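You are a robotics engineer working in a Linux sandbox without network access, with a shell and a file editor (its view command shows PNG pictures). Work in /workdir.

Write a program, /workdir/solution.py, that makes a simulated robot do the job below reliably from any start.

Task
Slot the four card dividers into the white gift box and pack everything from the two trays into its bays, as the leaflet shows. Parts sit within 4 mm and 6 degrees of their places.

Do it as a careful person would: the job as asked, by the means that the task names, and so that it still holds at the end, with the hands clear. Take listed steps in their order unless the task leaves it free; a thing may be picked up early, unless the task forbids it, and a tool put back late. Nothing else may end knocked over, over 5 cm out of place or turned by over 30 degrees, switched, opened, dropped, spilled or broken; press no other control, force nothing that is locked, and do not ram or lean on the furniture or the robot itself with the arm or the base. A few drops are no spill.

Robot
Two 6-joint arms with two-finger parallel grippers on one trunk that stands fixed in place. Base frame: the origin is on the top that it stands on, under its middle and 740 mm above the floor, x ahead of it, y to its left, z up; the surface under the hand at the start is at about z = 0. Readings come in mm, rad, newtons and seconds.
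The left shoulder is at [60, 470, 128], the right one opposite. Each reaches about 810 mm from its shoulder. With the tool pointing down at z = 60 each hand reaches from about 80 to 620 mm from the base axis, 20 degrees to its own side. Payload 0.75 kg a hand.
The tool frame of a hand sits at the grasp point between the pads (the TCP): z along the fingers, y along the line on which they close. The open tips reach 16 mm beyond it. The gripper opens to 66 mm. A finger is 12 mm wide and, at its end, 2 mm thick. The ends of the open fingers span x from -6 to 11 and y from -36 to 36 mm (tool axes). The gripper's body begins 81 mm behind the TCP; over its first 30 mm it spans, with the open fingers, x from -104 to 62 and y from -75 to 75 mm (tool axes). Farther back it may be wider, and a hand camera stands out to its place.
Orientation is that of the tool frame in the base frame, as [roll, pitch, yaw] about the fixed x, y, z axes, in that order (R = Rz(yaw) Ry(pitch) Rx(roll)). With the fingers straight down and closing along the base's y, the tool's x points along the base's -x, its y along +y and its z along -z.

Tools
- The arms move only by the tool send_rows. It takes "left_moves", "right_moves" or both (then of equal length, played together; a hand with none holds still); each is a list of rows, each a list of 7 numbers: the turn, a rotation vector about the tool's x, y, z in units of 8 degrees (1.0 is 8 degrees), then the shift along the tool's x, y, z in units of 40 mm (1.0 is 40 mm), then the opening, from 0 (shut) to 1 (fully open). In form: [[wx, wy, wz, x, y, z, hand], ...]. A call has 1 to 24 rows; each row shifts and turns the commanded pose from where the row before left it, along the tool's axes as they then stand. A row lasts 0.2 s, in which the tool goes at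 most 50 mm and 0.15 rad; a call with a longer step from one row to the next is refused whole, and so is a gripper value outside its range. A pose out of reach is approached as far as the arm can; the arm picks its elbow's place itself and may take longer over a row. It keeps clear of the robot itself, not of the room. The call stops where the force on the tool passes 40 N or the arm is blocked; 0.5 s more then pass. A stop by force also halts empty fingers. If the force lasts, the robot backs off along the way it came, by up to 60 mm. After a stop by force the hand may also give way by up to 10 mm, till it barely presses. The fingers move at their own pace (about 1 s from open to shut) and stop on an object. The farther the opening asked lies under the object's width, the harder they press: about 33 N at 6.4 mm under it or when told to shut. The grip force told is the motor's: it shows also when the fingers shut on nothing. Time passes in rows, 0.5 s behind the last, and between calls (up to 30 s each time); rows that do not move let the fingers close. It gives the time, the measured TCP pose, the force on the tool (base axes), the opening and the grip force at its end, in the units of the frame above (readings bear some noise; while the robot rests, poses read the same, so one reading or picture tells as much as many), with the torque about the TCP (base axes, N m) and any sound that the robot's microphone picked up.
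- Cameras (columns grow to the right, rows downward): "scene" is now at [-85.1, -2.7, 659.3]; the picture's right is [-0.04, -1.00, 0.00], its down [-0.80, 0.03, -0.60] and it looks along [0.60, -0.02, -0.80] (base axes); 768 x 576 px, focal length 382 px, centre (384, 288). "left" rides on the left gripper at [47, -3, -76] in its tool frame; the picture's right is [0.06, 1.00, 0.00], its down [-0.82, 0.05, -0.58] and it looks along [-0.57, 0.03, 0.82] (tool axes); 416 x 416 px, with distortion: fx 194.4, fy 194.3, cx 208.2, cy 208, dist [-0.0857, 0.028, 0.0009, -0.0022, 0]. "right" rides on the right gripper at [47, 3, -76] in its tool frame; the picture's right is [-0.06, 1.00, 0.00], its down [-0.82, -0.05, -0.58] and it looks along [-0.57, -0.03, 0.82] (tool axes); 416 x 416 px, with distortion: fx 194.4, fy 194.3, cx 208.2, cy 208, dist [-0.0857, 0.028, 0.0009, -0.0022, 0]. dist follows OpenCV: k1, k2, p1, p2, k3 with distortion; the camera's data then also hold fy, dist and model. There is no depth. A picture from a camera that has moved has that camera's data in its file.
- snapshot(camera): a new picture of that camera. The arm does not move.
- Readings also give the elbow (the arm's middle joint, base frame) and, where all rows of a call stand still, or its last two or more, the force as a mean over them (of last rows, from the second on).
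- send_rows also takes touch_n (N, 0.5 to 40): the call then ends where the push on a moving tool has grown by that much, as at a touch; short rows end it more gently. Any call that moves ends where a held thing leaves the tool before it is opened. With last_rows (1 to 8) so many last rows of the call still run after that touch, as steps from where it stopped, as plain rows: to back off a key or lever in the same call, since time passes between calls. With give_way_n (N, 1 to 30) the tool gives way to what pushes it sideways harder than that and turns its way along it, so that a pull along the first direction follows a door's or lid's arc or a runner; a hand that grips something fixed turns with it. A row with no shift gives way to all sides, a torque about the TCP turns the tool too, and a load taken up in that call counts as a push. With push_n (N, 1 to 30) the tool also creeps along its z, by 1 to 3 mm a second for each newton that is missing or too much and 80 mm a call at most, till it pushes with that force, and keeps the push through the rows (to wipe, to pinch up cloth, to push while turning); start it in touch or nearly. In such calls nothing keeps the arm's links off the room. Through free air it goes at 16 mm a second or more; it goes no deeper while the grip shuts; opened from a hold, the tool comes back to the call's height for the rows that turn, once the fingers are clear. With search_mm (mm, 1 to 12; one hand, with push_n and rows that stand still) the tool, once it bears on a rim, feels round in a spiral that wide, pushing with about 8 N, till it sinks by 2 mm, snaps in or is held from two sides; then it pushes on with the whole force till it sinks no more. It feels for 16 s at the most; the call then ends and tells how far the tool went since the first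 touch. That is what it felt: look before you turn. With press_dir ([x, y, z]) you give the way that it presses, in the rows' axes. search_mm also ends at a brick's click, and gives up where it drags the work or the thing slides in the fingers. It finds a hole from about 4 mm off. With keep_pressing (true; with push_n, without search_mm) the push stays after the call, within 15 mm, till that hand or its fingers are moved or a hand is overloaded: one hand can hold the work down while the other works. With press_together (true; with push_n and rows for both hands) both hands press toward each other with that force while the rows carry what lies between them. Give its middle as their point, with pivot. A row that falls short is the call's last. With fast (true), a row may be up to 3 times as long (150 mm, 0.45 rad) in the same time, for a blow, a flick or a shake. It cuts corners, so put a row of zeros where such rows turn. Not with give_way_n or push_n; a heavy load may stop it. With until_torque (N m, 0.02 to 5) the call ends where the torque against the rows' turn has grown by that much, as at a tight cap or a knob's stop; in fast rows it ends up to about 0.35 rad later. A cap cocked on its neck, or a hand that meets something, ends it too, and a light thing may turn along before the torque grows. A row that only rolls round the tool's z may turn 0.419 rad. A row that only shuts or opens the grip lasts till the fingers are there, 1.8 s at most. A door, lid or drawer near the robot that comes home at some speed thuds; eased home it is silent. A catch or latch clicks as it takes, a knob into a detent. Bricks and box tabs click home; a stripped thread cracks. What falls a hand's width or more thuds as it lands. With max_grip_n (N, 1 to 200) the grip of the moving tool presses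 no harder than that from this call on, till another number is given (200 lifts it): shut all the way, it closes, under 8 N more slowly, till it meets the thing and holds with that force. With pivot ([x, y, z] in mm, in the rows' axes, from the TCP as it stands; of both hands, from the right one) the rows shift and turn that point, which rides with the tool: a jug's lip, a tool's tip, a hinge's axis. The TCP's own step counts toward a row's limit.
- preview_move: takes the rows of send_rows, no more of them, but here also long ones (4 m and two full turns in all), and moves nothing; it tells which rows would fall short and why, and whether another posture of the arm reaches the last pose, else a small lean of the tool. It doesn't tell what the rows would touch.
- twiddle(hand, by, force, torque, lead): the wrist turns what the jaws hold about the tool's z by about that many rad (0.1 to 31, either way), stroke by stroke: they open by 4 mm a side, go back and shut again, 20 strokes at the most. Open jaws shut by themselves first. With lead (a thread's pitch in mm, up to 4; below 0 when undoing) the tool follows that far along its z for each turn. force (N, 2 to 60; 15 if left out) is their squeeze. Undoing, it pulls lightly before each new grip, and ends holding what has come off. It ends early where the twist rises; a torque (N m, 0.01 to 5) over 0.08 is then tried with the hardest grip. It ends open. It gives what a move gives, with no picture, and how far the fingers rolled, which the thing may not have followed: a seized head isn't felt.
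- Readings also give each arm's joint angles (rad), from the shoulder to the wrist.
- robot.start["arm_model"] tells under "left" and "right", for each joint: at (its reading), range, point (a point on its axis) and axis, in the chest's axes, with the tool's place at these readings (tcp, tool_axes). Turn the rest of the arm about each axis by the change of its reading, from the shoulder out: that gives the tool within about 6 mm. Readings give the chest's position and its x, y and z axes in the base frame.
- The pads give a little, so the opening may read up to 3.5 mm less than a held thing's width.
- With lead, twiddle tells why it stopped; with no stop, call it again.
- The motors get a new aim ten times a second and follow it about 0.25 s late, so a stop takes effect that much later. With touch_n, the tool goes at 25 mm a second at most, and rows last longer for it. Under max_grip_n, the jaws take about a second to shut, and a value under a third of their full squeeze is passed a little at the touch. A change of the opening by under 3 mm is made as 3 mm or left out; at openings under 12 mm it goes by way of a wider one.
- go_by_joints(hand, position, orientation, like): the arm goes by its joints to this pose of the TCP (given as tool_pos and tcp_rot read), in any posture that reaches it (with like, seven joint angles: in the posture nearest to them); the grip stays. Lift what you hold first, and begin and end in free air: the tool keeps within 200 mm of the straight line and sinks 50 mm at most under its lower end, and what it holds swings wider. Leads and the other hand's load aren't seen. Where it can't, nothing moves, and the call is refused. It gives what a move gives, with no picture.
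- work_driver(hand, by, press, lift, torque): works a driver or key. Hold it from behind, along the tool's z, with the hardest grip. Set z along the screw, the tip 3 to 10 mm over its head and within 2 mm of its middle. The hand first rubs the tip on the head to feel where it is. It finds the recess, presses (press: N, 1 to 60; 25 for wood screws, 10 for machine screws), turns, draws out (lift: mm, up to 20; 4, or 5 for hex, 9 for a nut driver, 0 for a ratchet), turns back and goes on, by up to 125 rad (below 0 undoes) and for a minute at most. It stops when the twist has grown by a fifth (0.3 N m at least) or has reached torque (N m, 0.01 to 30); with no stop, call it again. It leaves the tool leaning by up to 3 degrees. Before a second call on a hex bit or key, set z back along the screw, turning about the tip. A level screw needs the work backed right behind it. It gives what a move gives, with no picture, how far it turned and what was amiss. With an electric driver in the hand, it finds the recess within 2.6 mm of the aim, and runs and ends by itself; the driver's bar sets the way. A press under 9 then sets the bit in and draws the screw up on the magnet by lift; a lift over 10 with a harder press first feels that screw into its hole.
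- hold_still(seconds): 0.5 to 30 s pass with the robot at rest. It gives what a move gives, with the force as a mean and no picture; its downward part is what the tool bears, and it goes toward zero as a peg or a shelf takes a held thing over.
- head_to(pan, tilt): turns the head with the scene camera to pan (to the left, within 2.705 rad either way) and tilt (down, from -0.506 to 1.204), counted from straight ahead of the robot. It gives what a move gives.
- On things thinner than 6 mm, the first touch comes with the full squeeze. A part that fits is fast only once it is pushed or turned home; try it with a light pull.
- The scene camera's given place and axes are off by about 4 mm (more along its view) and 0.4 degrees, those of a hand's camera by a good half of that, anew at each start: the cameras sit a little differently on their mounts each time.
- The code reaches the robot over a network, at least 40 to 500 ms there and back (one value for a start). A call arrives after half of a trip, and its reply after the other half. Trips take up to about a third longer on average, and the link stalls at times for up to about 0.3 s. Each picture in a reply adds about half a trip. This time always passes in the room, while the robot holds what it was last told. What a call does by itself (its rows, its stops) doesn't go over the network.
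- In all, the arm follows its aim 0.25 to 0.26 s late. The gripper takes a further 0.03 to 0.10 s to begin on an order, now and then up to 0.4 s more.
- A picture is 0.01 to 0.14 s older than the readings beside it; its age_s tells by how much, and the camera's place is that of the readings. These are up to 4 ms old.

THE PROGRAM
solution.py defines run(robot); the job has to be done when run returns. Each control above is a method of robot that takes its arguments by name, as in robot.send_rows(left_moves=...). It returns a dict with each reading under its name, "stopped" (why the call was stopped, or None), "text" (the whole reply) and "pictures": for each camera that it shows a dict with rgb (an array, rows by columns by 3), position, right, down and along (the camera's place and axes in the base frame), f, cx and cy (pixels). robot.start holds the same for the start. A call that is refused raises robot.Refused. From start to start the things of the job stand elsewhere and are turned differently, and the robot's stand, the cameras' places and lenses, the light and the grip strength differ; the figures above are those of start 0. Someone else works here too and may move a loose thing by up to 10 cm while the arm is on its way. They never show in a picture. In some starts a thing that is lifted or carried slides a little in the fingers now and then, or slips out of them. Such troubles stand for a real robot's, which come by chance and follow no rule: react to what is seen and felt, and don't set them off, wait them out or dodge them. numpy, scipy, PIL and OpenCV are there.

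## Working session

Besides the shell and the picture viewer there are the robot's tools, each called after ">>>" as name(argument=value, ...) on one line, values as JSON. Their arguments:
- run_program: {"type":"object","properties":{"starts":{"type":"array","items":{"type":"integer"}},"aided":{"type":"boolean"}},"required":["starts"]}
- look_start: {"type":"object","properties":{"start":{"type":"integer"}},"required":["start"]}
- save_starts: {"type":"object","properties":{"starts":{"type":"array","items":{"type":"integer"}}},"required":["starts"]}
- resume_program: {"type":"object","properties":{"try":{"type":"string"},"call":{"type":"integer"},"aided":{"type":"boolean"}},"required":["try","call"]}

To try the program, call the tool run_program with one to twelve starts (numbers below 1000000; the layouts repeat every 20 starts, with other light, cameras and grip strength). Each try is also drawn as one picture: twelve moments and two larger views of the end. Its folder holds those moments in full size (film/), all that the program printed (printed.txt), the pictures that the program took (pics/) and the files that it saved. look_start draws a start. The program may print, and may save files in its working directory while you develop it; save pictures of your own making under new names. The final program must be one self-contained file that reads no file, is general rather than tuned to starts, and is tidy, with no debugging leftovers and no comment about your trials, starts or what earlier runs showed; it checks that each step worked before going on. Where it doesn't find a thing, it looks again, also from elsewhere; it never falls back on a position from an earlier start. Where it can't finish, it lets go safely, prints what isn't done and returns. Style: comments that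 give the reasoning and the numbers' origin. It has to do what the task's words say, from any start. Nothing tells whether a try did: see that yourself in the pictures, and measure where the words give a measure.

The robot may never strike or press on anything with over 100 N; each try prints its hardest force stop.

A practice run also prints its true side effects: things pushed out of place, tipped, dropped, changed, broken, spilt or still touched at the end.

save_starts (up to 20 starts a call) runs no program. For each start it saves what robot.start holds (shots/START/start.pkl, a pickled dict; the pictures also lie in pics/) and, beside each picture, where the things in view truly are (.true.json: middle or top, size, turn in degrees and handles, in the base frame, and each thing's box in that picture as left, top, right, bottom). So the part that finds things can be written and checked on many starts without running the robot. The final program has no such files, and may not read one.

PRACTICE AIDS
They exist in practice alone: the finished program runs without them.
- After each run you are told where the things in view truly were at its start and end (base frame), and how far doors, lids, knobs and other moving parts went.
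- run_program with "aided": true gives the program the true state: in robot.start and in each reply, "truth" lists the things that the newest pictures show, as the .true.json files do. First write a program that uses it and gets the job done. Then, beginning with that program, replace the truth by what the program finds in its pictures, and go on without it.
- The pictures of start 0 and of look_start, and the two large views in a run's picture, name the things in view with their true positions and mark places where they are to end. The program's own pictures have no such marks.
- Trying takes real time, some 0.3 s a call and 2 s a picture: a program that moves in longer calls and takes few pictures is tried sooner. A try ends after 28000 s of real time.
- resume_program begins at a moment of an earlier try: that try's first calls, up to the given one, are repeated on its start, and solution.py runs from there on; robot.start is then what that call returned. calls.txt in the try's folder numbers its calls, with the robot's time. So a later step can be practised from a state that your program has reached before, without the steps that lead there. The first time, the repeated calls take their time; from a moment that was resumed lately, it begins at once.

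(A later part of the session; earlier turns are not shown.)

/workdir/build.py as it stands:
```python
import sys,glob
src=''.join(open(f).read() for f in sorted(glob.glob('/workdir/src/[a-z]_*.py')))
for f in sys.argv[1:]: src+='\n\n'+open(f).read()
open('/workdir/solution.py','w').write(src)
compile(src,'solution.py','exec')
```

>>> run_program(starts=[80,81,82,83,84,85,86,87,88,89], aided=false)

```text
start 80: the program ran to its end; ended at 2695 s after 1560 calls; force stops 0; side effects: none; picture: runs/045_start80/film.png
truly, at the start (base frame, mm): white gift box middle [377.0, -21.0, 31.0], turned -78.0 degrees; short divider middle [442.0, 290.0, 22.0], turned -90.0 degrees; short divider middle [410.0, 290.0, 22.0], turned -90.0 degrees; short divider middle [378.0, 291.0, 22.0], turned -90.0 degrees; long divider middle [474.0, 290.0, 22.0], turned -90.0 degrees; bottle insert middle [259.0, 204.0, 19.0], turned -90.0 degrees; gift bottle middle [255.0, -384.0, 46.0], turned -87.0 degrees; gift bottle middle [258.0, -444.0, 46.0], turned -87.0 degrees; spare battery middle [287.0, 399.0, 36.0], turned -90.0 degrees; travel charger middle [322.0, 283.0, 16.0], turned -90.0 degrees; cream gift tube middle [418.0, -223.0, 18.0], turned -87.0 degrees; spare battery middle [286.0, 341.0, 36.0], turned -90.0 degrees; travel charger middle [258.0, 284.0, 16.0], turned -90.0 degrees; cream gift tube middle [422.0, -287.0, 18.0], turned -87.0 degrees; coiled cable middle [325.0, 203.0, 13.0], turned 0.0 degrees; tea carton middle [329.0, -411.0, 19.0], turned 3.0 degrees
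truly, at the end (base frame, mm): white gift box middle [386.0, -10.0, 31.0], turned -80.0 degrees; short divider middle [371.0, 70.0, 22.0], turned 10.0 degrees; short divider middle [379.0, 24.0, 22.0], turned 10.0 degrees; short divider middle [396.0, -66.0, 22.0], turned 10.0 degrees; long divider middle [358.0, -15.0, 22.0], turned -80.0 degrees; bottle insert middle [343.0, -112.0, 19.0], turned -79.0 degrees; gift bottle middle [347.0, -127.0, 46.0], turned -79.0 degrees; gift bottle middle [340.0, -97.0, 46.0], turned -80.0 degrees; spare battery middle [432.0, -80.0, 36.0], turned -80.0 degrees; travel charger middle [308.0, 82.0, 16.0], turned -78.0 degrees; cream gift tube middle [398.0, 99.0, 18.0], turned -79.0 degrees; spare battery middle [437.0, -112.0, 36.0], turned -80.0 degrees; travel charger middle [315.0, 36.0, 16.0], turned -80.0 degrees; cream gift tube middle [407.0, 53.0, 18.0], turned -81.0 degrees; coiled cable middle [324.0, -11.0, 13.0], turned -77.0 degrees; tea carton middle [331.0, -53.0, 19.0], turned -79.0 degrees

start 81: the program ran to its end; ended at 2497 s after 1404 calls; force stops 0; side effects: none; picture: runs/045_start81/film.png
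truly, at the start (base frame, mm): white gift box middle [342.0, -49.0, 31.0], turned -92.0 degrees; short divider middle [439.0, 248.0, 22.0], turned -91.0 degrees; short divider middle [407.0, 248.0, 22.0], turned -91.0 degrees; short divider middle [375.0, 249.0, 22.0], turned -91.0 degrees; long divider middle [471.0, 247.0, 22.0], turned -91.0 degrees; bottle insert middle [255.0, 164.0, 19.0], turned -91.0 degrees; gift bottle middle [251.0, -383.0, 46.0], turned -92.0 degrees; gift bottle middle [250.0, -443.0, 46.0], turned -92.0 degrees; spare battery middle [285.0, 359.0, 36.0], turned -91.0 degrees; travel charger middle [318.0, 242.0, 16.0], turned -91.0 degrees; cream gift tube middle [426.0, -235.0, 18.0], turned -92.0 degrees; spare battery middle [284.0, 301.0, 36.0], turned -91.0 degrees; travel charger middle [254.0, 244.0, 16.0], turned -91.0 degrees; cream gift tube middle [425.0, -299.0, 18.0], turned -92.0 degrees; coiled cable middle [321.0, 162.0, 13.0], turned -1.0 degrees; tea carton middle [323.0, -415.0, 19.0], turned -2.0 degrees
truly, at the end (base frame, mm): white gift box middle [339.0, -42.0, 31.0], turned -92.0 degrees; short divider middle [342.0, 39.0, 22.0], turned -2.0 degrees; short divider middle [341.0, -8.0, 22.0], turned -2.0 degrees; short divider middle [338.0, -99.0, 22.0], turned -2.0 degrees; long divider middle [312.0, -41.0, 22.0], turned -92.0 degrees; bottle insert middle [274.0, -132.0, 19.0], turned -92.0 degrees; gift bottle middle [274.0, -149.0, 46.0], turned -92.0 degrees; gift bottle middle [275.0, -116.0, 46.0], turned -93.0 degrees; spare battery middle [370.0, -121.0, 36.0], turned -92.0 degrees; travel charger middle [282.0, 64.0, 16.0], turned -91.0 degrees; cream gift tube middle [377.0, 62.0, 18.0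], turned -91.0 degrees; spare battery middle [370.0, -156.0, 36.0], turned -92.0 degrees; travel charger middle [280.0, 17.0, 16.0], turned -92.0 degrees; cream gift tube middle [373.0, 16.0, 18.0], turned -93.0 degrees; coiled cable middle [280.0, -30.0, 13.0], turned -91.0 degrees; tea carton middle [277.0, -70.0, 19.0], turned -92.0 degrees
The battery does not seem to sit exactly in its place.

start 82: the program ran to its end; ended at 2666 s after 1434 calls; force stops 0; side effects: none; picture: runs/045_start82/film.png
truly, at the start (base frame, mm): white gift box middle [323.0, -42.0, 31.0], turned -90.0 degrees; short divider middle [433.0, 265.0, 22.0], turned -87.0 degrees; short divider middle [401.0, 263.0, 22.0], turned -87.0 degrees; short divider middle [369.0, 261.0, 22.0], turned -87.0 degrees; long divider middle [465.0, 266.0, 22.0], turned -87.0 degrees; bottle insert middle [255.0, 168.0, 19.0], turned -87.0 degrees; gift bottle middle [252.0, -422.0, 46.0], turned -91.0 degrees; gift bottle middle [251.0, -482.0, 46.0], turned -91.0 degrees; spare battery middle [272.0, 365.0, 36.0], turned -87.0 degrees; travel charger middle [313.0, 251.0, 16.0], turned -87.0 degrees; cream gift tube middle [425.0, -272.0, 18.0], turned -91.0 degrees; spare battery middle [275.0, 307.0, 36.0], turned -87.0 degrees; travel charger middle [249.0, 248.0, 16.0], turned -87.0 degrees; cream gift tube middle [424.0, -336.0, 18.0], turned -91.0 degrees; coiled cable middle [321.0, 171.0, 13.0], turned 3.0 degrees; tea carton middle [323.0, -453.0, 19.0], turned -1.0 degrees
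truly, at the end (base frame, mm): white gift box middle [316.0, -40.0, 31.0], turned -88.0 degrees; short divider middle [313.0, 41.0, 22.0], turned 2.0 degrees; short divider middle [314.0, -6.0, 22.0], turned 2.0 degrees; short divider middle [317.0, -97.0, 22.0], turned 1.0 degrees; long divider middle [288.0, -41.0, 22.0], turned -88.0 degrees; bottle insert middle [259.0, -134.0, 19.0], turned -89.0 degrees; gift bottle middle [260.0, -150.0, 46.0], turned -82.0 degrees; gift bottle middle [259.0, -118.0, 46.0], turned -89.0 degrees; spare battery middle [351.0, -116.0, 36.0], turned -88.0 degrees; travel charger middle [254.0, 62.0, 16.0], turned -86.0 degrees; cream gift tube middle [344.0, 66.0, 18.0], turned -87.0 degrees; spare battery middle [352.0, -149.0, 36.0], turned -88.0 degrees; travel charger middle [253.0, 16.0, 16.0], turned -88.0 degrees; cream gift tube middle [346.0, 18.0, 18.0], turned -88.0 degrees; coiled cable middle [256.0, -33.0, 13.0], turned -89.0 degrees; tea carton middle [256.0, -74.0, 19.0], turned -89.0 degrees
The cotton buds does not seem to sit exactly in its place.

start 83: the program ran to its end; ended at 2244 s after 1405 calls; force stops 0; side effects: none; picture: runs/045_start83/film.png
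truly, at the start (base frame, mm): white gift box middle [339.0, -73.0, 31.0], turned -95.0 degrees; short divider middle [437.0, 267.0, 22.0], turned -92.0 degrees; short divider middle [405.0, 268.0, 22.0], turned -92.0 degrees; short divider middle [373.0, 269.0, 22.0], turned -92.0 degrees; long divider middle [470.0, 266.0, 22.0], turned -92.0 degrees; bottle insert middle [252.0, 185.0, 19.0], turned -92.0 degrees; gift bottle middle [254.0, -425.0, 46.0], turned -91.0 degrees; gift bottle middle [254.0, -485.0, 46.0], turned -91.0 degrees; spare battery middle [284.0, 380.0, 36.0], turned -92.0 degrees; travel charger middle [317.0, 263.0, 16.0], turned -92.0 degrees; cream gift tube middle [427.0, -274.0, 18.0], turned -91.0 degrees; spare battery middle [283.0, 322.0, 36.0], turned -92.0 degrees; travel charger middle [253.0, 265.0, 16.0], turned -92.0 degrees; cream gift tube middle [426.0, -338.0, 18.0], turned -91.0 degrees; coiled cable middle [318.0, 183.0, 13.0], turned -2.0 degrees; tea carton middle [326.0, -455.0, 19.0], turned -1.0 degrees
truly, at the end (base frame, mm): white gift box middle [341.0, -68.0, 31.0], turned -95.0 degrees; short divider middle [348.0, 13.0, 22.0], turned -5.0 degrees; short divider middle [344.0, -33.0, 22.0], turned -5.0 degrees; short divider middle [335.0, -125.0, 22.0], turned -5.0 degrees; long divider middle [313.0, -65.0, 22.0], turned -95.0 degrees; bottle insert middle [272.0, -154.0, 19.0], turned -96.0 degrees; gift bottle middle [269.0, -170.0, 46.0], turned -95.0 degrees; gift bottle middle [273.0, -138.0, 46.0], turned -95.0 degrees; spare battery middle [366.0, -147.0, 36.0], turned -95.0 degrees; travel charger middle [288.0, 43.0, 16.0], turned -95.0 degrees; cream gift tube middle [383.0, 33.0, 18.0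], turned -93.0 degrees; spare battery middle [363.0, -180.0, 36.0], turned -95.0 degrees; travel charger middle [284.0, -4.0, 16.0], turned -95.0 degrees; cream gift tube middle [378.0, -13.0, 18.0], turned -95.0 degrees; coiled cable middle [282.0, -52.0, 13.0], turned -95.0 degrees; tea carton middle [277.0, -93.0, 19.0], turned -96.0 degrees

start 84: the program ran to its end; ended at 2642 s after 1483 calls; force stops 0; side effects: none; picture: runs/045_start84/film.png
truly, at the start (base frame, mm): white gift box middle [364.0, -41.0, 31.0], turned -95.0 degrees; short divider middle [440.0, 265.0, 22.0], turned -90.0 degrees; short divider middle [408.0, 265.0, 22.0], turned -90.0 degrees; short divider middle [376.0, 265.0, 22.0], turned -90.0 degrees; long divider middle [473.0, 265.0, 22.0], turned -90.0 degrees; bottle insert middle [258.0, 177.0, 19.0], turned -90.0 degrees; gift bottle middle [260.0, -390.0, 46.0], turned -90.0 degrees; gift bottle middle [260.0, -450.0, 46.0], turned -90.0 degrees; spare battery middle [284.0, 373.0, 36.0], turned -90.0 degrees; travel charger middle [320.0, 257.0, 16.0], turned -90.0 degrees; cream gift tube middle [431.0, -237.0, 18.0], turned -90.0 degrees; spare battery middle [284.0, 315.0, 36.0], turned -90.0 degrees; travel charger middle [256.0, 257.0, 16.0], turned -90.0 degrees; cream gift tube middle [431.0, -301.0, 18.0], turned -90.0 degrees; coiled cable middle [324.0, 177.0, 13.0], turned 0.0 degrees; tea carton middle [332.0, -420.0, 19.0], turned 0.0 degrees
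truly, at the end (base frame, mm): white gift box middle [359.0, -35.0, 31.0], turned -94.0 degrees; short divider middle [364.0, 45.0, 22.0], turned -4.0 degrees; short divider middle [361.0, -1.0, 22.0], turned -4.0 degrees; short divider middle [355.0, -92.0, 22.0], turned -4.0 degrees; long divider middle [331.0, -33.0, 22.0], turned -94.0 degrees; bottle insert middle [293.0, -124.0, 19.0], turned -94.0 degrees; gift bottle middle [292.0, -140.0, 46.0], turned -93.0 degrees; gift bottle middle [294.0, -109.0, 46.0], turned -94.0 degrees; spare battery middle [386.0, -115.0, 36.0], turned -94.0 degrees; travel charger middle [308.0, 74.0, 16.0], turned -93.0 degrees; cream gift tube middle [397.0, 68.0, 18.0], turned -95.0 degrees; spare battery middle [384.0, -146.0, 36.0], turned -94.0 degrees; travel charger middle [302.0, 27.0, 16.0], turned -94.0 degrees; cream gift tube middle [394.0, 20.0, 18.0], turned -94.0 degrees; coiled cable middle [300.0, -22.0, 13.0], turned -94.0 degrees; tea carton middle [295.0, -63.0, 19.0], turned -94.0 degrees

start 85: the program ran to its end; ended at 2403 s after 1326 calls; force stops 0; side effects: none; picture: runs/045_start85/film.png
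truly, at the start (base frame, mm): white gift box middle [335.0, -43.0, 31.0], turned -89.0 degrees; short divider middle [438.0, 262.0, 22.0], turned -91.0 degrees; short divider middle [406.0, 263.0, 22.0], turned -91.0 degrees; short divider middle [374.0, 263.0, 22.0], turned -91.0 degrees; long divider middle [471.0, 262.0, 22.0], turned -91.0 degrees; bottle insert middle [255.0, 177.0, 19.0], turned -91.0 degrees; gift bottle middle [250.0, -381.0, 46.0], turned -93.0 degrees; gift bottle middle [246.0, -441.0, 46.0], turned -93.0 degrees; spare battery middle [284.0, 372.0, 36.0], turned -91.0 degrees; travel charger middle [318.0, 256.0, 16.0], turned -91.0 degrees; cream gift tube middle [429.0, -239.0, 18.0], turned -93.0 degrees; spare battery middle [283.0, 314.0, 36.0], turned -91.0 degrees; travel charger middle [254.0, 257.0, 16.0], turned -91.0 degrees; cream gift tube middle [425.0, -303.0, 18.0], turned -93.0 degrees; coiled cable middle [321.0, 176.0, 13.0], turned -1.0 degrees; tea carton middle [320.0, -416.0, 19.0], turned -3.0 degrees
truly, at the end (base frame, mm): white gift box middle [334.0, -39.0, 31.0], turned -89.0 degrees; short divider middle [332.0, 42.0, 22.0], turned 1.0 degrees; short divider middle [333.0, -4.0, 22.0], turned 1.0 degrees; short divider middle [335.0, -96.0, 22.0], turned 1.0 degrees; long divider middle [306.0, -40.0, 22.0], turned -89.0 degrees; bottle insert middle [276.0, -133.0, 19.0], turned -89.0 degrees; gift bottle middle [277.0, -150.0, 46.0], turned -89.0 degrees; gift bottle middle [276.0, -117.0, 46.0], turned -89.0 degrees; spare battery middle [369.0, -115.0, 36.0], turned -89.0 degrees; travel charger middle [270.0, 64.0, 16.0], turned -89.0 degrees; cream gift tube middle [364.0, 66.0, 18.0], turned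 -88.0 degrees; spare battery middle [369.0, -147.0, 36.0], turned -89.0 degrees; travel charger middle [271.0, 17.0, 16.0], turned -89.0 degrees; cream gift tube middle [365.0, 21.0, 18.0], turned -88.0 degrees; coiled cable middle [273.0, -30.0, 13.0], turned -88.0 degrees; tea carton middle [273.0, -72.0, 19.0], turned -89.0 degrees

start 86: the program ran to its end; ended at 2341 s after 1347 calls; force stops 0; side effects: none; picture: runs/045_start86/film.png
truly, at the start (base frame, mm): white gift box middle [326.0, -45.0, 31.0], turned -93.0 degrees; short divider middle [439.0, 249.0, 22.0], turned -90.0 degrees; short divider middle [407.0, 249.0, 22.0], turned -90.0 degrees; short divider middle [375.0, 250.0, 22.0], turned -90.0 degrees; long divider middle [472.0, 249.0, 22.0], turned -90.0 degrees; bottle insert middle [256.0, 163.0, 19.0], turned -90.0 degrees; gift bottle middle [245.0, -389.0, 46.0], turned -95.0 degrees; gift bottle middle [240.0, -449.0, 46.0], turned -95.0 degrees; spare battery middle [284.0, 358.0, 36.0], turned -90.0 degrees; travel charger middle [319.0, 242.0, 16.0], turned -90.0 degrees; cream gift tube middle [428.0, -252.0, 18.0], turned -95.0 degrees; spare battery middle [283.0, 300.0, 36.0], turned -90.0 degrees; travel charger middle [255.0, 243.0, 16.0], turned -90.0 degrees; cream gift tube middle [423.0, -315.0, 18.0], turned -95.0 degrees; coiled cable middle [322.0, 162.0, 13.0], turned 0.0 degrees; tea carton middle [314.0, -425.0, 19.0], turned -5.0 degrees
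truly, at the end (base frame, mm): white gift box middle [324.0, -45.0, 31.0], turned -93.0 degrees; short divider middle [328.0, 36.0, 22.0], turned -3.0 degrees; short divider middle [325.0, -10.0, 22.0], turned -3.0 degrees; short divider middle [321.0, -101.0, 22.0], turned -3.0 degrees; long divider middle [297.0, -43.0, 22.0], turned -93.0 degrees; bottle insert middle [259.0, -134.0, 19.0], turned -95.0 degrees; gift bottle middle [257.0, -149.0, 46.0], turned -93.0 degrees; gift bottle middle [260.0, -117.0, 46.0], turned -93.0 degrees; spare battery middle [353.0, -124.0, 36.0], turned -93.0 degrees; travel charger middle [269.0, 62.0, 16.0], turned -92.0 degrees; cream gift tube middle [362.0, 60.0, 18.0], turned -92.0 degrees; spare battery middle [352.0, -155.0, 36.0], turned -93.0 degrees; travel charger middle [267.0, 16.0, 16.0], turned -93.0 degrees; cream gift tube middle [359.0, 12.0, 18.0], turned -93.0 degrees; coiled cable middle [264.0, -33.0, 13.0], turned -94.0 degrees; tea carton middle [261.0, -73.0, 19.0], turned -93.0 degrees

start 87: the program ran to its end; ended at 2436 s after 1390 calls; force stops 0; side effects: none; picture: runs/045_start87/film.png
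truly, at the start (base frame, mm): white gift box middle [340.0, -36.0, 31.0], turned -85.0 degrees; short divider middle [436.0, 261.0, 22.0], turned -89.0 degrees; short divider middle [404.0, 261.0, 22.0], turned -89.0 degrees; short divider middle [372.0, 260.0, 22.0], turned -89.0 degrees; long divider middle [468.0, 262.0, 22.0], turned -89.0 degrees; bottle insert middle [255.0, 170.0, 19.0], turned -89.0 degrees; gift bottle middle [250.0, -387.0, 46.0], turned -89.0 degrees; gift bottle middle [251.0, -447.0, 46.0], turned -89.0 degrees; spare battery middle [278.0, 367.0, 36.0], turned -89.0 degrees; travel charger middle [316.0, 251.0, 16.0], turned -89.0 degrees; cream gift tube middle [419.0, -233.0, 18.0], turned -89.0 degrees; spare battery middle [279.0, 309.0, 36.0], turned -89.0 degrees; travel charger middle [252.0, 250.0, 16.0], turned -89.0 degrees; cream gift tube middle [420.0, -297.0, 18.0], turned -89.0 degrees; coiled cable middle [321.0, 171.0, 13.0], turned 1.0 degrees; tea carton middle [322.0, -417.0, 19.0], turned 1.0 degrees
truly, at the end (base frame, mm): white gift box middle [334.0, -29.0, 31.0], turned -84.0 degrees; short divider middle [326.0, 52.0, 22.0], turned 6.0 degrees; short divider middle [330.0, 5.0, 22.0], turned 6.0 degrees; short divider middle [340.0, -85.0, 22.0], turned 6.0 degrees; long divider middle [307.0, -32.0, 22.0], turned -84.0 degrees; bottle insert middle [283.0, -126.0, 19.0], turned -85.0 degrees; gift bottle middle [285.0, -142.0, 46.0], turned -84.0 degrees; gift bottle middle [282.0, -111.0, 46.0], turned -85.0 degrees; spare battery middle [374.0, -102.0, 36.0], turned -85.0 degrees; travel charger middle [263.0, 69.0, 16.0], turned -85.0 degrees; cream gift tube middle [355.0, 77.0, 18.0], turned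 -83.0 degrees; spare battery middle [378.0, -136.0, 36.0], turned -85.0 degrees; travel charger middle [268.0, 22.0, 16.0], turned -84.0 degrees; cream gift tube middle [360.0, 31.0, 18.0], turned -83.0 degrees; coiled cable middle [273.0, -24.0, 13.0], turned -85.0 degrees; tea carton middle [277.0, -66.0, 19.0], turned -84.0 degrees

start 88: the program ran to its end; ended at 2264 s after 1370 calls; force stops 0; side effects: none; picture: runs/045_start88/film.png
truly, at the start (base frame, mm): white gift box middle [321.0, -40.0, 31.0], turned -90.0 degrees; short divider middle [440.0, 265.0, 22.0], turned -90.0 degrees; short divider middle [408.0, 265.0, 22.0], turned -90.0 degrees; short divider middle [376.0, 265.0, 22.0], turned -90.0 degrees; long divider middle [473.0, 265.0, 22.0], turned -90.0 degrees; bottle insert middle [258.0, 177.0, 19.0], turned -90.0 degrees; gift bottle middle [251.0, -391.0, 46.0], turned -91.0 degrees; gift bottle middle [250.0, -451.0, 46.0], turned -91.0 degrees; spare battery middle [284.0, 373.0, 36.0], turned -90.0 degrees; travel charger middle [320.0, 257.0, 16.0], turned -90.0 degrees; cream gift tube middle [424.0, -241.0, 18.0], turned -91.0 degrees; spare battery middle [284.0, 315.0, 36.0], turned -90.0 degrees; travel charger middle [256.0, 257.0, 16.0], turned -90.0 degrees; cream gift tube middle [423.0, -305.0, 18.0], turned -91.0 degrees; coiled cable middle [324.0, 177.0, 13.0], turned 0.0 degrees; tea carton middle [323.0, -422.0, 19.0], turned -1.0 degrees
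truly, at the end (base frame, mm): white gift box middle [319.0, -37.0, 31.0], turned -90.0 degrees; short divider middle [319.0, 44.0, 22.0], turned 0.0 degrees; short divider middle [319.0, -2.0, 22.0], turned 0.0 degrees; short divider middle [320.0, -93.0, 22.0], turned 0.0 degrees; long divider middle [292.0, -37.0, 22.0], turned -89.0 degrees; bottle insert middle [260.0, -130.0, 19.0], turned -90.0 degrees; gift bottle middle [259.0, -146.0, 46.0], turned -89.0 degrees; gift bottle middle [261.0, -114.0, 46.0], turned -89.0 degrees; spare battery middle [353.0, -113.0, 36.0], turned -89.0 degrees; travel charger middle [257.0, 67.0, 16.0], turned -88.0 degrees; cream gift tube middle [350.0, 69.0, 18.0], turned -91.0 degrees; spare battery middle [353.0, -145.0, 36.0], turned -90.0 degrees; travel charger middle [257.0, 21.0, 16.0], turned -89.0 degrees; cream gift tube middle [350.0, 22.0, 18.0], turned -89.0 degrees; coiled cable middle [259.0, -27.0, 13.0], turned -87.0 degrees; tea carton middle [258.0, -69.0, 19.0], turned -89.0 degrees

start 89: the program ran to its end; ended at 2396 s after 1487 calls; force stops 0; side effects: none; picture: runs/045_start89/film.png
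truly, at the start (base frame, mm): white gift box middle [335.0, -40.0, 31.0], turned -90.0 degrees; short divider middle [431.0, 250.0, 22.0], turned -90.0 degrees; short divider middle [399.0, 250.0, 22.0], turned -90.0 degrees; short divider middle [367.0, 250.0, 22.0], turned -90.0 degrees; long divider middle [464.0, 250.0, 22.0], turned -90.0 degrees; bottle insert middle [250.0, 161.0, 19.0], turned -90.0 degrees; gift bottle middle [243.0, -373.0, 46.0], turned -93.0 degrees; gift bottle middle [240.0, -432.0, 46.0], turned -93.0 degrees; spare battery middle [275.0, 357.0, 36.0], turned -90.0 degrees; travel charger middle [311.0, 241.0, 16.0], turned -90.0 degrees; cream gift tube middle [421.0, -229.0, 18.0], turned -93.0 degrees; spare battery middle [275.0, 299.0, 36.0], turned -90.0 degrees; travel charger middle [247.0, 241.0, 16.0], turned -90.0 degrees; cream gift tube middle [418.0, -292.0, 18.0], turned -93.0 degrees; coiled cable middle [316.0, 161.0, 13.0], turned 0.0 degrees; tea carton middle [313.0, -406.0, 19.0], turned -3.0 degrees
truly, at the end (base frame, mm): white gift box middle [335.0, -38.0, 31.0], turned -90.0 degrees; short divider middle [335.0, 43.0, 22.0], turned 0.0 degrees; short divider middle [335.0, -4.0, 22.0], turned 0.0 degrees; short divider middle [335.0, -95.0, 22.0], turned 0.0 degrees; long divider middle [308.0, -38.0, 22.0], turned -90.0 degrees; bottle insert middle [274.0, -131.0, 19.0], turned -90.0 degrees; gift bottle middle [274.0, -147.0, 46.0], turned -91.0 degrees; gift bottle middle [273.0, -115.0, 46.0], turned -90.0 degrees; spare battery middle [368.0, -116.0, 36.0], turned -90.0 degrees; travel charger middle [274.0, 65.0, 16.0], turned -90.0 degrees; cream gift tube middle [366.0, 66.0, 18.0], turned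 -89.0 degrees; spare battery middle [368.0, -148.0, 36.0], turned -90.0 degrees; travel charger middle [275.0, 19.0, 16.0], turned -90.0 degrees; cream gift tube middle [368.0, 20.0, 18.0], turned -90.0 degrees; coiled cable middle [275.0, -29.0, 13.0], turned -92.0 degrees; tea carton middle [274.0, -70.0, 19.0], turned -90.0 degrees
```

```bash
cd /workdir && cat ev2.py; head -2 end042.txt; cat endv.py; ls runs/045_start81
```

```text
"""ev2.py file : lines 'start x y yaw ...' in the printed order"""
import sys,numpy as np
from ev import rep,T
T['spare battery']=[(33.25,-108.65),(33.25,-76.65)]
N=['white gift box']+['short divider']*3+['long divider','bottle insert']+['gift bottle']*2+['spare battery','travel charger','cream gift tube']*2+['coiled cable','tea carton']
for l in open(sys.argv[1]):
    v=l.split();a=np.array(v[1:],float).reshape(16,3)
    rep(v[0],[(n,r[:2],r[2]) for n,r in zip(N,a)])
70 324 -9 -93 327 72 -2 324 25 -3 321 -66 -3 295 -8 -93 260 -99 -94 260 -115 -92 262 -83 -92 354 -88 -93 267 98 -92 360 95 -92 353 -119 -92 266 52 -93 358 47 -92 264 3 -93 262 -37 -92
71 316 -67 -92 319 14 -2 317 -33 -2 314 -124 -2 289 -66 -92 252 -157 -94 251 -172 -93 253 -141 -92 346 -146 -93 260 40 -93 352 36 -93 345 -177 -92 257 -7 -92 351 -9 -93 258 -56 -94 253 -95 -93
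"""endv.py run : the last close look into the box of each try"""
import sys,glob,cv2,numpy as np,os
ims=[]
for run in sorted(glob.glob('runs/%s_start*'%sys.argv[1]),key=lambda s:int(s.split('start')[1])):
    fs=sorted(glob.glob(run+'/pics/*_left.png'),key=lambda s:int(os.path.basename(s).split('_')[0]))
    im=cv2.imread(fs[-2])[::-1,::-1][150:370,90:360];im=cv2.resize(im,None,fx=1.45,fy=1.45,interpolation=cv2.INTER_CUBIC)
    cv2.putText(im,run.split('start')[1],(5,20),0,0.7,(255,255,0),2);ims.append(im)
while len(ims)%4: ims.append(ims[0]*0)
cv2.imwrite('v/a.png',np.vstack([np.hstack(ims[i:i+4]) for i in range(0,len(ims),4)]))
calls.txt
film
film.png
pics
printed.txt
solution.py
```

```bash
cd /workdir && cp solution.py solution_045.py && rm -rf src_045 && cp -r src src_045 && cat > end045.txt <<'E'
80 386 -10 -80 371 70 10 379 24 10 396 -66 10 358 -15 -80 343 -112 -79 347 -127 -79 340 -97 -80 432 -80 -80 308 82 -78 398 99 -79 437 -112 -80 315 36 -80 407 53 -81 324 -11 -77 331 -53 -79
81 339 -42 -92 342 39 -2 341 -8 -2 338 -99 -2 312 -41 -92 274 -132 -92 274 -149 -92 275 -116 -93 370 -121 -92 282 64 -91 377 62 -91 370 -156 -92 280 17 -92 373 16 -93 280 -30 -91 277 -70 -92
82 316 -40 -88 313 41 2 314 -6 2 317 -97 1 288 -41 -88 259 -134 -89 260 -150 -82 259 -118 -89 351 -116 -88 254 62 -86 344 66 -87 352 -149 -88 253 16 -88 346 18 -88 256 -33 -89 256 -74 -89
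83 341 -68 -95 348 13 -5 344 -33 -5 335 -125 -5 313 -65 -95 272 -154 -96 269 -170 -95 273 -138 -95 366 -147 -95 288 43 -95 383 33 -93 363 -180 -95 284 -4 -95 378 -13 -95 282 -52 -95 277 -93 -96
84 359 -35 -94 364 45 -4 361 -1 -4 355 -92 -4 331 -33 -94 293 -124 -94 292 -140 -93 294 -109 -94 386 -115 -94 308 74 -93 397 68 -95 384 -146 -94 302 27 -94 394 20 -94 300 -22 -94 295 -63 -94
85 334 -39 -89 332 42 1 333 -4 1 335 -96 1 306 -40 -89 276 -133 -89 277 -150 -89 276 -117 -89 369 -115 -89 270 64 -89 364 66 -88 369 -147 -89 271 17 -89 365 21 -88 273 -30 -88 273 -72 -89
86 324 -45 -93 328 36 -3 325 -10 -3 321 -101 -3 297 -43 -93 259 -134 -95 257 -149 -93 260 -117 -93 353 -124 -93 269 62 -92 362 60 -92 352 -155 -93 267 16 -93 359 12 -93 264 -33 -94 261 -73 -93
87 334 -29 -84 326 52 6 330 5 6 340 -85 6 307 -32 -84 283 -126 -85 285 -142 -84 282 -111 -85 374 -102 -85 263 69 -85 355 77 -83 378 -136 -85 268 22 -84 360 31 -83 273 -24 -85 277 -66 -84
88 319 -37 -90 319 44 0 319 -2 0 320 -93 0 292 -37 -89 260 -130 -90 259 -146 -89 261 -114 -89 353 -113 -89 257 67 -88 350 69 -91 353 -145 -90 257 21 -89 350 22 -89 259 -27 -87 258 -69 -89
89 335 -38 -90 335 43 0 335 -4 0 335 -95 0 308 -38 -90 274 -131 -90 274 -147 -91 273 -115 -90 368 -116 -90 274 65 -90 366 66 -89 368 -148 -90 275 19 -90 368 20 -90 275 -29 -92 274 -70 -90
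E
python3 ev2.py end045.txt; rm -f v/a.png; python3 endv.py 045
```

```text
80 worst 2.5 bot(2.0,0.3) tube(-2.5,0.4) tube(-1.6,0.6) cab(-0.5,-0.2 3°)
81 worst 4.5 bat(1.7,-4.2)!! tube(-1.3,1.4) tea(-0.2,2.4)
82 worst 2.3 bat(-0.8,-1.5) chg(2.1,-0.9) tube(-1.8,0.1) tube(-1.4,-0.8)
83 worst 2.3 bot(-2.1,0.9) bat(-1.6,-1.0) chg(-1.7,1.1) chg(-1.6,1.0) tea(-0.8,2.0)
84 worst 2.6 bot(1.1,-1.8) chg(2.3,0.3) tube(-2.5,0.5) tube(-2.2,-0.5) cab(1.0,-1.1)
85 worst 2.2 bot(1.8,-1.2) chg(-1.4,-0.8) tube(-1.2,1.6)
86 worst 2.1 bot(-0.7,1.4) tube(-0.8,1.9) tube(-1.3,1.0)
87 worst 2.5 ins(-0.1,1.5) bot(0.2,1.5) bat(-0.7,-2.4) tube(-1.3,-1.7) tea(0.2,1.7)
88 worst 2.6 ins(1.5,-0.2) bot(2.6,-0.3) tube(-2.0,1.0) tube(-2.1,1.1) cab(0.8,0.1 3°)
89 worst 2.4 chg(-0.2,-1.9) tube(-2.2,-0.9)
```

View /workdir/v/a.png

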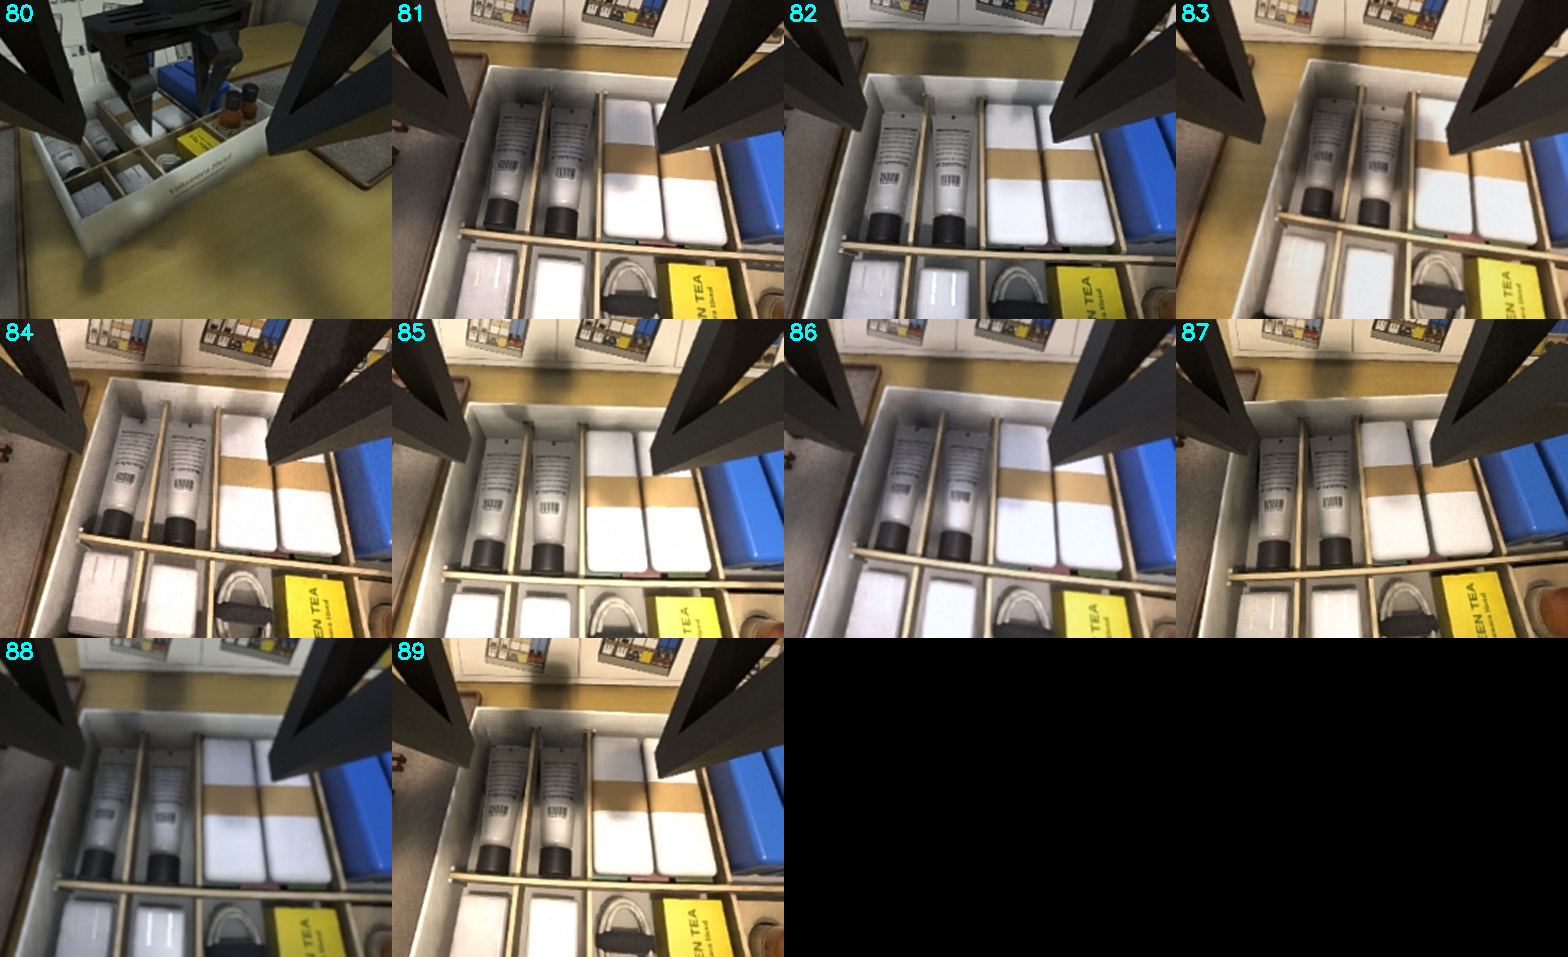

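```bash
cd /workdir && cat shim.py | head -150; python3 build.py shim.py
```

```text
# ---- development shim
import pickle, time, traceback, functools
np.set_printoptions(precision=1, suppress=True, linewidth=200)
LOG=open('log.txt','w');CALLS=[0];NOW=[0.0];LOOKS=[];TRUTH=[None];RIG=[None]
def log(*a): print('[%d %.0fs]'%(CALLS[0],NOW[0]),*a,file=LOG,flush=True)
class Counting:
    def __init__(s,r): s.r=r;s.start=r.start;s.Refused=r.Refused
    def __getattr__(s,n):
        f=getattr(s.r,n)
        def g(**k):
            CALLS[0]+=1;r=f(**k);NOW[0]=r.get('t',NOW[0])
            if n=='snapshot': TRUTH[0]=r.get('truth')
            if n!='snapshot' and not r.get('stopped') is None: log('STOPPED',r['stopped'])
            if 'out of reach' in r['text']: log('TEXT',r['text'][:400])
            if r.get('heard'): log('SOUND',r['heard'])
            return r
        return g
def state(w,full=False):
    d=dict(arms=[{k:(v.copy() if hasattr(v,'copy') else v) for k,v in vars(a).items()} for a in w.arms],head=w.head.copy(),
      things=[dict({k:v for k,v in vars(t).items() if k not in('shape','holder','tried','before')},grip=t.grip and dict(vars(t.grip)),holder=None if t.holder is None else t.holder.side if isinstance(t.holder,Arm) else w.things.index(t.holder)) for t in w.things],
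      tints={None if k is None else k.side:v for k,v in w.tints.items()},calls=CALLS[0])
    d['doubt']=w.doubt.copy() if full else np.zeros(0)
    return d
def restore(d):
    w=World.__new__(World);w.arms=[]
    for v in d['arms']:
        a=Arm.__new__(Arm);vars(a).update({k:(x.copy() if hasattr(x,'copy') else x) for k,x in v.items()});w.arms.append(a)
    side={a.side:a for a in w.arms};w.head=d['head'];w.doubt=d['doubt'].copy();w.things=[]
    for v in d['things']:
        t=Thing(v['kind'],v['at']);vars(t).update(v);w.things.append(t)
        if t.grip: t.grip=Grip(**t.grip)
    for t in w.things: t.holder=side[t.holder] if isinstance(t.holder,str) else None if t.holder is None else w.things[t.holder]
    for t in w.of_kind('tray'):
        if t.pose[1,3]>0: t.shape=SHAPES['tray with rack']
    w.tints={side.get(k):v for k,v in d['tints'].items()}
    return w
def st6(T): return step_of(T)*[1,1,1,1/DEG,1/DEG,1/DEG]
_look=World.look;_agree=agreement;LAST={}
def agreement(view,outline,fit,number):
    if len(set(outline.body))>1: LAST.update(uv=outline.uv,fit=fit)
    return _agree(view,outline,fit,number)
def look(self,picture,arm,*a,**k):
    before=state(self,True);c0=self.camera(arm)[0].copy();v=_look(self,picture,arm,*a,**k);n=len(LOOKS);LOOKS.append(0)
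    log('look',n,arm.side if arm else 'scene','fit %.2f innov %.1f %.2f'%(v.fit,*apart(c0,v.T)),' '.join('%s:%.2f'%(t.kind[:5],t.match) for t in self.things if t.points>25 and t.match<0.2)[:70])
    pic=dict(picture,rgb=cv2.imencode('.png',np.asarray(picture['rgb']))[1])
    np.savez_compressed('look%03d.npz'%n,d=np.frombuffer(pickle.dumps(dict(before=before,after=state(self),pic=pic,arm=arm.side if arm else None,uv=LAST.get('uv'),fit=LAST.get('fit'),truth=TRUTH[0])),np.uint8))
    return v
World.look=look
NAMES={'box':'white gift box','insert':'bottle insert','bottle':'gift bottle','battery':'spare battery','charger':'travel charger','tube':'cream gift tube','cable':'coiled cable','tea':'tea carton'}
def true_off(w,thing):
    """true middle and believed middle in the box frame"""
    tr=TRUTH[0]
    if not tr: return ''
    tr=tr['things'] if isinstance(tr,dict) else tr
    c=[t for t in tr if t['name']==NAMES.get(thing.kind,thing.kind)];b=[t for t in tr if t['name']=='white gift box']
    if not c: return ''
    t=min(c,key=lambda t:np.linalg.norm(t['centre']-thing.middle));B=w.box.pose
    sh=(b[0]['centre']-w.box.middle)*[1,1,0] if b else 0
    return 'TRUE %s yaw %d tilt %d est %s'%(apply(inv(B),t['centre']-sh),(t['yaw']+(0 if thing.kind=='short divider' else 90)-yaw_of(B)+90)%180-90,t['tilt'],apply(inv(B),thing.middle))
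def wrap(owner,name,before=None,after=None):
    f=getattr(owner,name) if owner else globals()[name]
    @functools.wraps(f)
    def g(*a,**k):
        s=before(*a,**k) if before else None
        r=f(*a,**k)
        if after: after(r,s,*a,**k)
        return r
    setattr(owner,name,g) if owner else globals().update({name:g})
_ti=Trouble.__init__
Trouble.__init__=lambda s,m:(log('TROUBLE',m),_ti(s,m))[1]
wrap(World,'chase',lambda w,v,t,*d:(t.pose,t.match),lambda r,s,w,v,t,*d:r and log('CHASED',t.kind,'from %.2f by'%s[1],st6(inv(s[0])@t.pose)))
wrap(Rig,'follow',None,lambda r,s,rig,a,t,*d,**k:log(' follow',t.kind[:5],'%.2f/%d'%(t.match,t.points),'on %.2f'%(rig.world.support(rig.world.ground(t.middle),100) if rig.world.ground(t.middle) else 1),true_off(rig.world,t)))
wrap(None,'seek',lambda w,v,t,*a:(t.pose,t.match),lambda r,s,w,v,t,*a:log('SEEK',t.kind,'%.2f'%s[1],r is not None and st6(inv(s[0])@r)))
wrap(None,'examine',None,lambda r,s,w,v,t,g,c:log('examine',len(g),'%.2f'%r[0]))
wrap(None,'take',lambda rig,a,t,g:log('== take',t.kind,a.side,t.middle,'grip',g.tool[:3,3],Rotation.from_matrix((t.pose@g.tool@DOWN)[:3,:3]).as_euler('xyz',degrees=True),'w',g.width))
wrap(None,'seat_in_hand',lambda w,a,t,g:log('gripped',a.width,st6(inv(t.pose@g.tool)@a.pose)))
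wrap(Delivery,'plan',None,lambda r,s,d:log('release',st6(d.release),'bottom %.1f'%d.bottom(),'at',d.place.local[:3,3]))
def _insp(r,s,d):
    z=lowest(*d.thing.body);log('inspect z %.1f'%z,'off',st6(inv(d.aim(z)@d.thing.local)@d.thing.pose),'miss %.1f'%d.miss(z),'slid %.1f'%d.slide_since(s),'inhand',st6(d.thing.local@d.thing.grip.tool)[[0,2,4]])
wrap(Delivery,'inspect',lambda d:d.thing.local,_insp)
wrap(Delivery,'let_go',None,lambda r,s,d:log('PLACED',d.thing.kind,'%.2f/%d'%(d.thing.match,d.thing.points),st6(inv(d.place.pose)@d.thing.pose)))
def _fing(r,s,rig,arm,opening,force=None):
    t=rig.held(arm)
    if TRUTH[0] and t and opening>0: rig.picture(arm);log(' opened',true_off(rig.world,t))
wrap(Rig,'fingers',None,_fing)
def _cp(rig,step,packed):
    n=PACKING.index(step);pickle.dump((state(rig.world,True),[rig.world.things.index(t) for t in packed]),open('cp%02d.pkl'%n,'wb'));log('CHECKPOINT',n)
wrap(None,'pack_step',_cp)
def _fin(r,s,rig):
    w=rig.world;rig.look(None)
    for t in w.things:
        if t.rides_on(w.box): log('FINAL',t.kind,st6(inv(w.box.pose)@t.pose),'%.2f'%t.match)
    pickle.dump(state(w,True),open('final.pkl','wb'))
wrap(None,'finish',None,_fin)
wrap(None,'route',lambda *a:time.process_time(),lambda r,s,*a:log('route %.1f s'%(time.process_time()-s),r and st6(r[2].local)))
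wrap(None,'recover',lambda *a:time.process_time(),lambda r,s,rig,t,v:log('RECOVERED',t.kind,'%.0f s'%(time.process_time()-s),t.middle,'yaw %.0f tilt %.0f'%(yaw_of(t.pose),tilt_of(t.pose)),true_off(rig.world,t)))
wrap(None,'ease',lambda rig,t,p:log('== ease',t.kind,st6(inv(p.pose)@t.pose)),lambda r,s,rig,t,p:log('EASED',t.kind,'%.2f/%d'%(t.match,t.points),st6(inv(p.pose)@t.pose)))
wrap(Rig,'drag',None,lambda r,s,rig,a,sh,tu:log(" drag",sh,round(tu,1),'went',r))
def _send(r,s,rig,arm,w,pace=0,force=None,**k):
    if force is not None: log('  force',np.array(force),'tip',apply(arm.pose,(0,0,TIP)))
wrap(Rig,'send',None,_send)
_run=run;RESUME=None;UNTIL=99
def run(robot):
    global take_stock,pack_step,Rig
    if RESUME:
        d,done=pickle.load(open('/workdir/runs/%s/cp%02d.pkl'%RESUME,'rb'));_ps=pack_step;CALLS[0]=d['calls']
        def init(rig,r):
            rig.robot=r;rig.world=restore(d);rig.arms=rig.world.arms;r.start=dict(r.start,pictures=pickle.load(open('/workdir/shots/0/start.pkl','rb'))['pictures'])
        Rig.__init__=init;take_stock=lambda rig:None
        def pack_step(rig,step,packed):
            n=PACKING.index(step)
            if n<RESUME[1]: packed[rig.world.things[done[n]]]=Place(rig.world.box,pose(step[1],step[2],FLOOR+step[3]))
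            elif n<UNTIL: _ps(rig,step,packed)
    _run(Counting(robot))
wrap(None,'look_over',lambda *a:log('== look over'))
```

>>> run_program(starts=[81,82], aided=true)

```text
start 81: the program ran to its end; ended at 2523 s after 1429 calls; force stops 0; side effects: none; picture: runs/046_start81/film.png
truly, at the start (base frame, mm): white gift box middle [342.0, -49.0, 31.0], turned -92.0 degrees; short divider middle [439.0, 248.0, 22.0], turned -91.0 degrees; short divider middle [407.0, 248.0, 22.0], turned -91.0 degrees; short divider middle [375.0, 249.0, 22.0], turned -91.0 degrees; long divider middle [471.0, 247.0, 22.0], turned -91.0 degrees; bottle insert middle [255.0, 164.0, 19.0], turned -91.0 degrees; gift bottle middle [251.0, -383.0, 46.0], turned -92.0 degrees; gift bottle middle [250.0, -443.0, 46.0], turned -92.0 degrees; spare battery middle [285.0, 359.0, 36.0], turned -91.0 degrees; travel charger middle [318.0, 242.0, 16.0], turned -91.0 degrees; cream gift tube middle [426.0, -235.0, 18.0], turned -92.0 degrees; spare battery middle [284.0, 301.0, 36.0], turned -91.0 degrees; travel charger middle [254.0, 244.0, 16.0], turned -91.0 degrees; cream gift tube middle [425.0, -299.0, 18.0], turned -92.0 degrees; coiled cable middle [321.0, 162.0, 13.0], turned -1.0 degrees; tea carton middle [323.0, -415.0, 19.0], turned -2.0 degrees
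truly, at the end (base frame, mm): white gift box middle [342.0, -47.0, 31.0], turned -92.0 degrees; short divider middle [345.0, 35.0, 22.0], turned -2.0 degrees; short divider middle [343.0, -12.0, 22.0], turned -2.0 degrees; short divider middle [340.0, -103.0, 22.0], turned -2.0 degrees; long divider middle [315.0, -46.0, 22.0], turned -92.0 degrees; bottle insert middle [277.0, -137.0, 19.0], turned -94.0 degrees; gift bottle middle [276.0, -153.0, 46.0], turned -93.0 degrees; gift bottle middle [278.0, -121.0, 46.0], turned -93.0 degrees; spare battery middle [372.0, -126.0, 36.0], turned -93.0 degrees; travel charger middle [287.0, 60.0, 16.0], turned -91.0 degrees; cream gift tube middle [379.0, 57.0, 18.0], turned -92.0 degrees; spare battery middle [371.0, -156.0, 36.0], turned -92.0 degrees; travel charger middle [284.0, 13.0, 16.0], turned -92.0 degrees; cream gift tube middle [376.0, 11.0, 18.0], turned -92.0 degrees; coiled cable middle [281.0, -34.0, 13.0], turned -92.0 degrees; tea carton middle [280.0, -75.0, 19.0], turned -93.0 degrees

start 82: the program ran to its end; ended at 3081 s after 1667 calls; force stops 0; side effects: none; picture: runs/046_start82/film.png
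truly, at the start (base frame, mm): white gift box middle [323.0, -42.0, 31.0], turned -90.0 degrees; short divider middle [433.0, 265.0, 22.0], turned -87.0 degrees; short divider middle [401.0, 263.0, 22.0], turned -87.0 degrees; short divider middle [369.0, 261.0, 22.0], turned -87.0 degrees; long divider middle [465.0, 266.0, 22.0], turned -87.0 degrees; bottle insert middle [255.0, 168.0, 19.0], turned -87.0 degrees; gift bottle middle [252.0, -422.0, 46.0], turned -91.0 degrees; gift bottle middle [251.0, -482.0, 46.0], turned -91.0 degrees; spare battery middle [272.0, 365.0, 36.0], turned -87.0 degrees; travel charger middle [313.0, 251.0, 16.0], turned -87.0 degrees; cream gift tube middle [425.0, -272.0, 18.0], turned -91.0 degrees; spare battery middle [275.0, 307.0, 36.0], turned -87.0 degrees; travel charger middle [249.0, 248.0, 16.0], turned -87.0 degrees; cream gift tube middle [424.0, -336.0, 18.0], turned -91.0 degrees; coiled cable middle [321.0, 171.0, 13.0], turned 3.0 degrees; tea carton middle [323.0, -453.0, 19.0], turned -1.0 degrees
truly, at the end (base frame, mm): white gift box middle [316.0, -40.0, 31.0], turned -89.0 degrees; short divider middle [314.0, 41.0, 22.0], turned 1.0 degrees; short divider middle [315.0, -5.0, 22.0], turned 1.0 degrees; short divider middle [317.0, -97.0, 22.0], turned 1.0 degrees; long divider middle [289.0, -40.0, 22.0], turned -89.0 degrees; bottle insert middle [259.0, -134.0, 19.0], turned -90.0 degrees; gift bottle middle [259.0, -150.0, 46.0], turned -89.0 degrees; gift bottle middle [259.0, -118.0, 46.0], turned -82.0 degrees; spare battery middle [352.0, -115.0, 36.0], turned -88.0 degrees; travel charger middle [253.0, 64.0, 16.0], turned -91.0 degrees; cream gift tube middle [345.0, 66.0, 18.0], turned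 -88.0 degrees; spare battery middle [352.0, -148.0, 36.0], turned -88.0 degrees; travel charger middle [254.0, 17.0, 16.0], turned -88.0 degrees; cream gift tube middle [347.0, 20.0, 18.0], turned -89.0 degrees; coiled cable middle [255.0, -32.0, 13.0], turned -88.0 degrees; tea carton middle [255.0, -71.0, 19.0], turned -89.0 degrees
```

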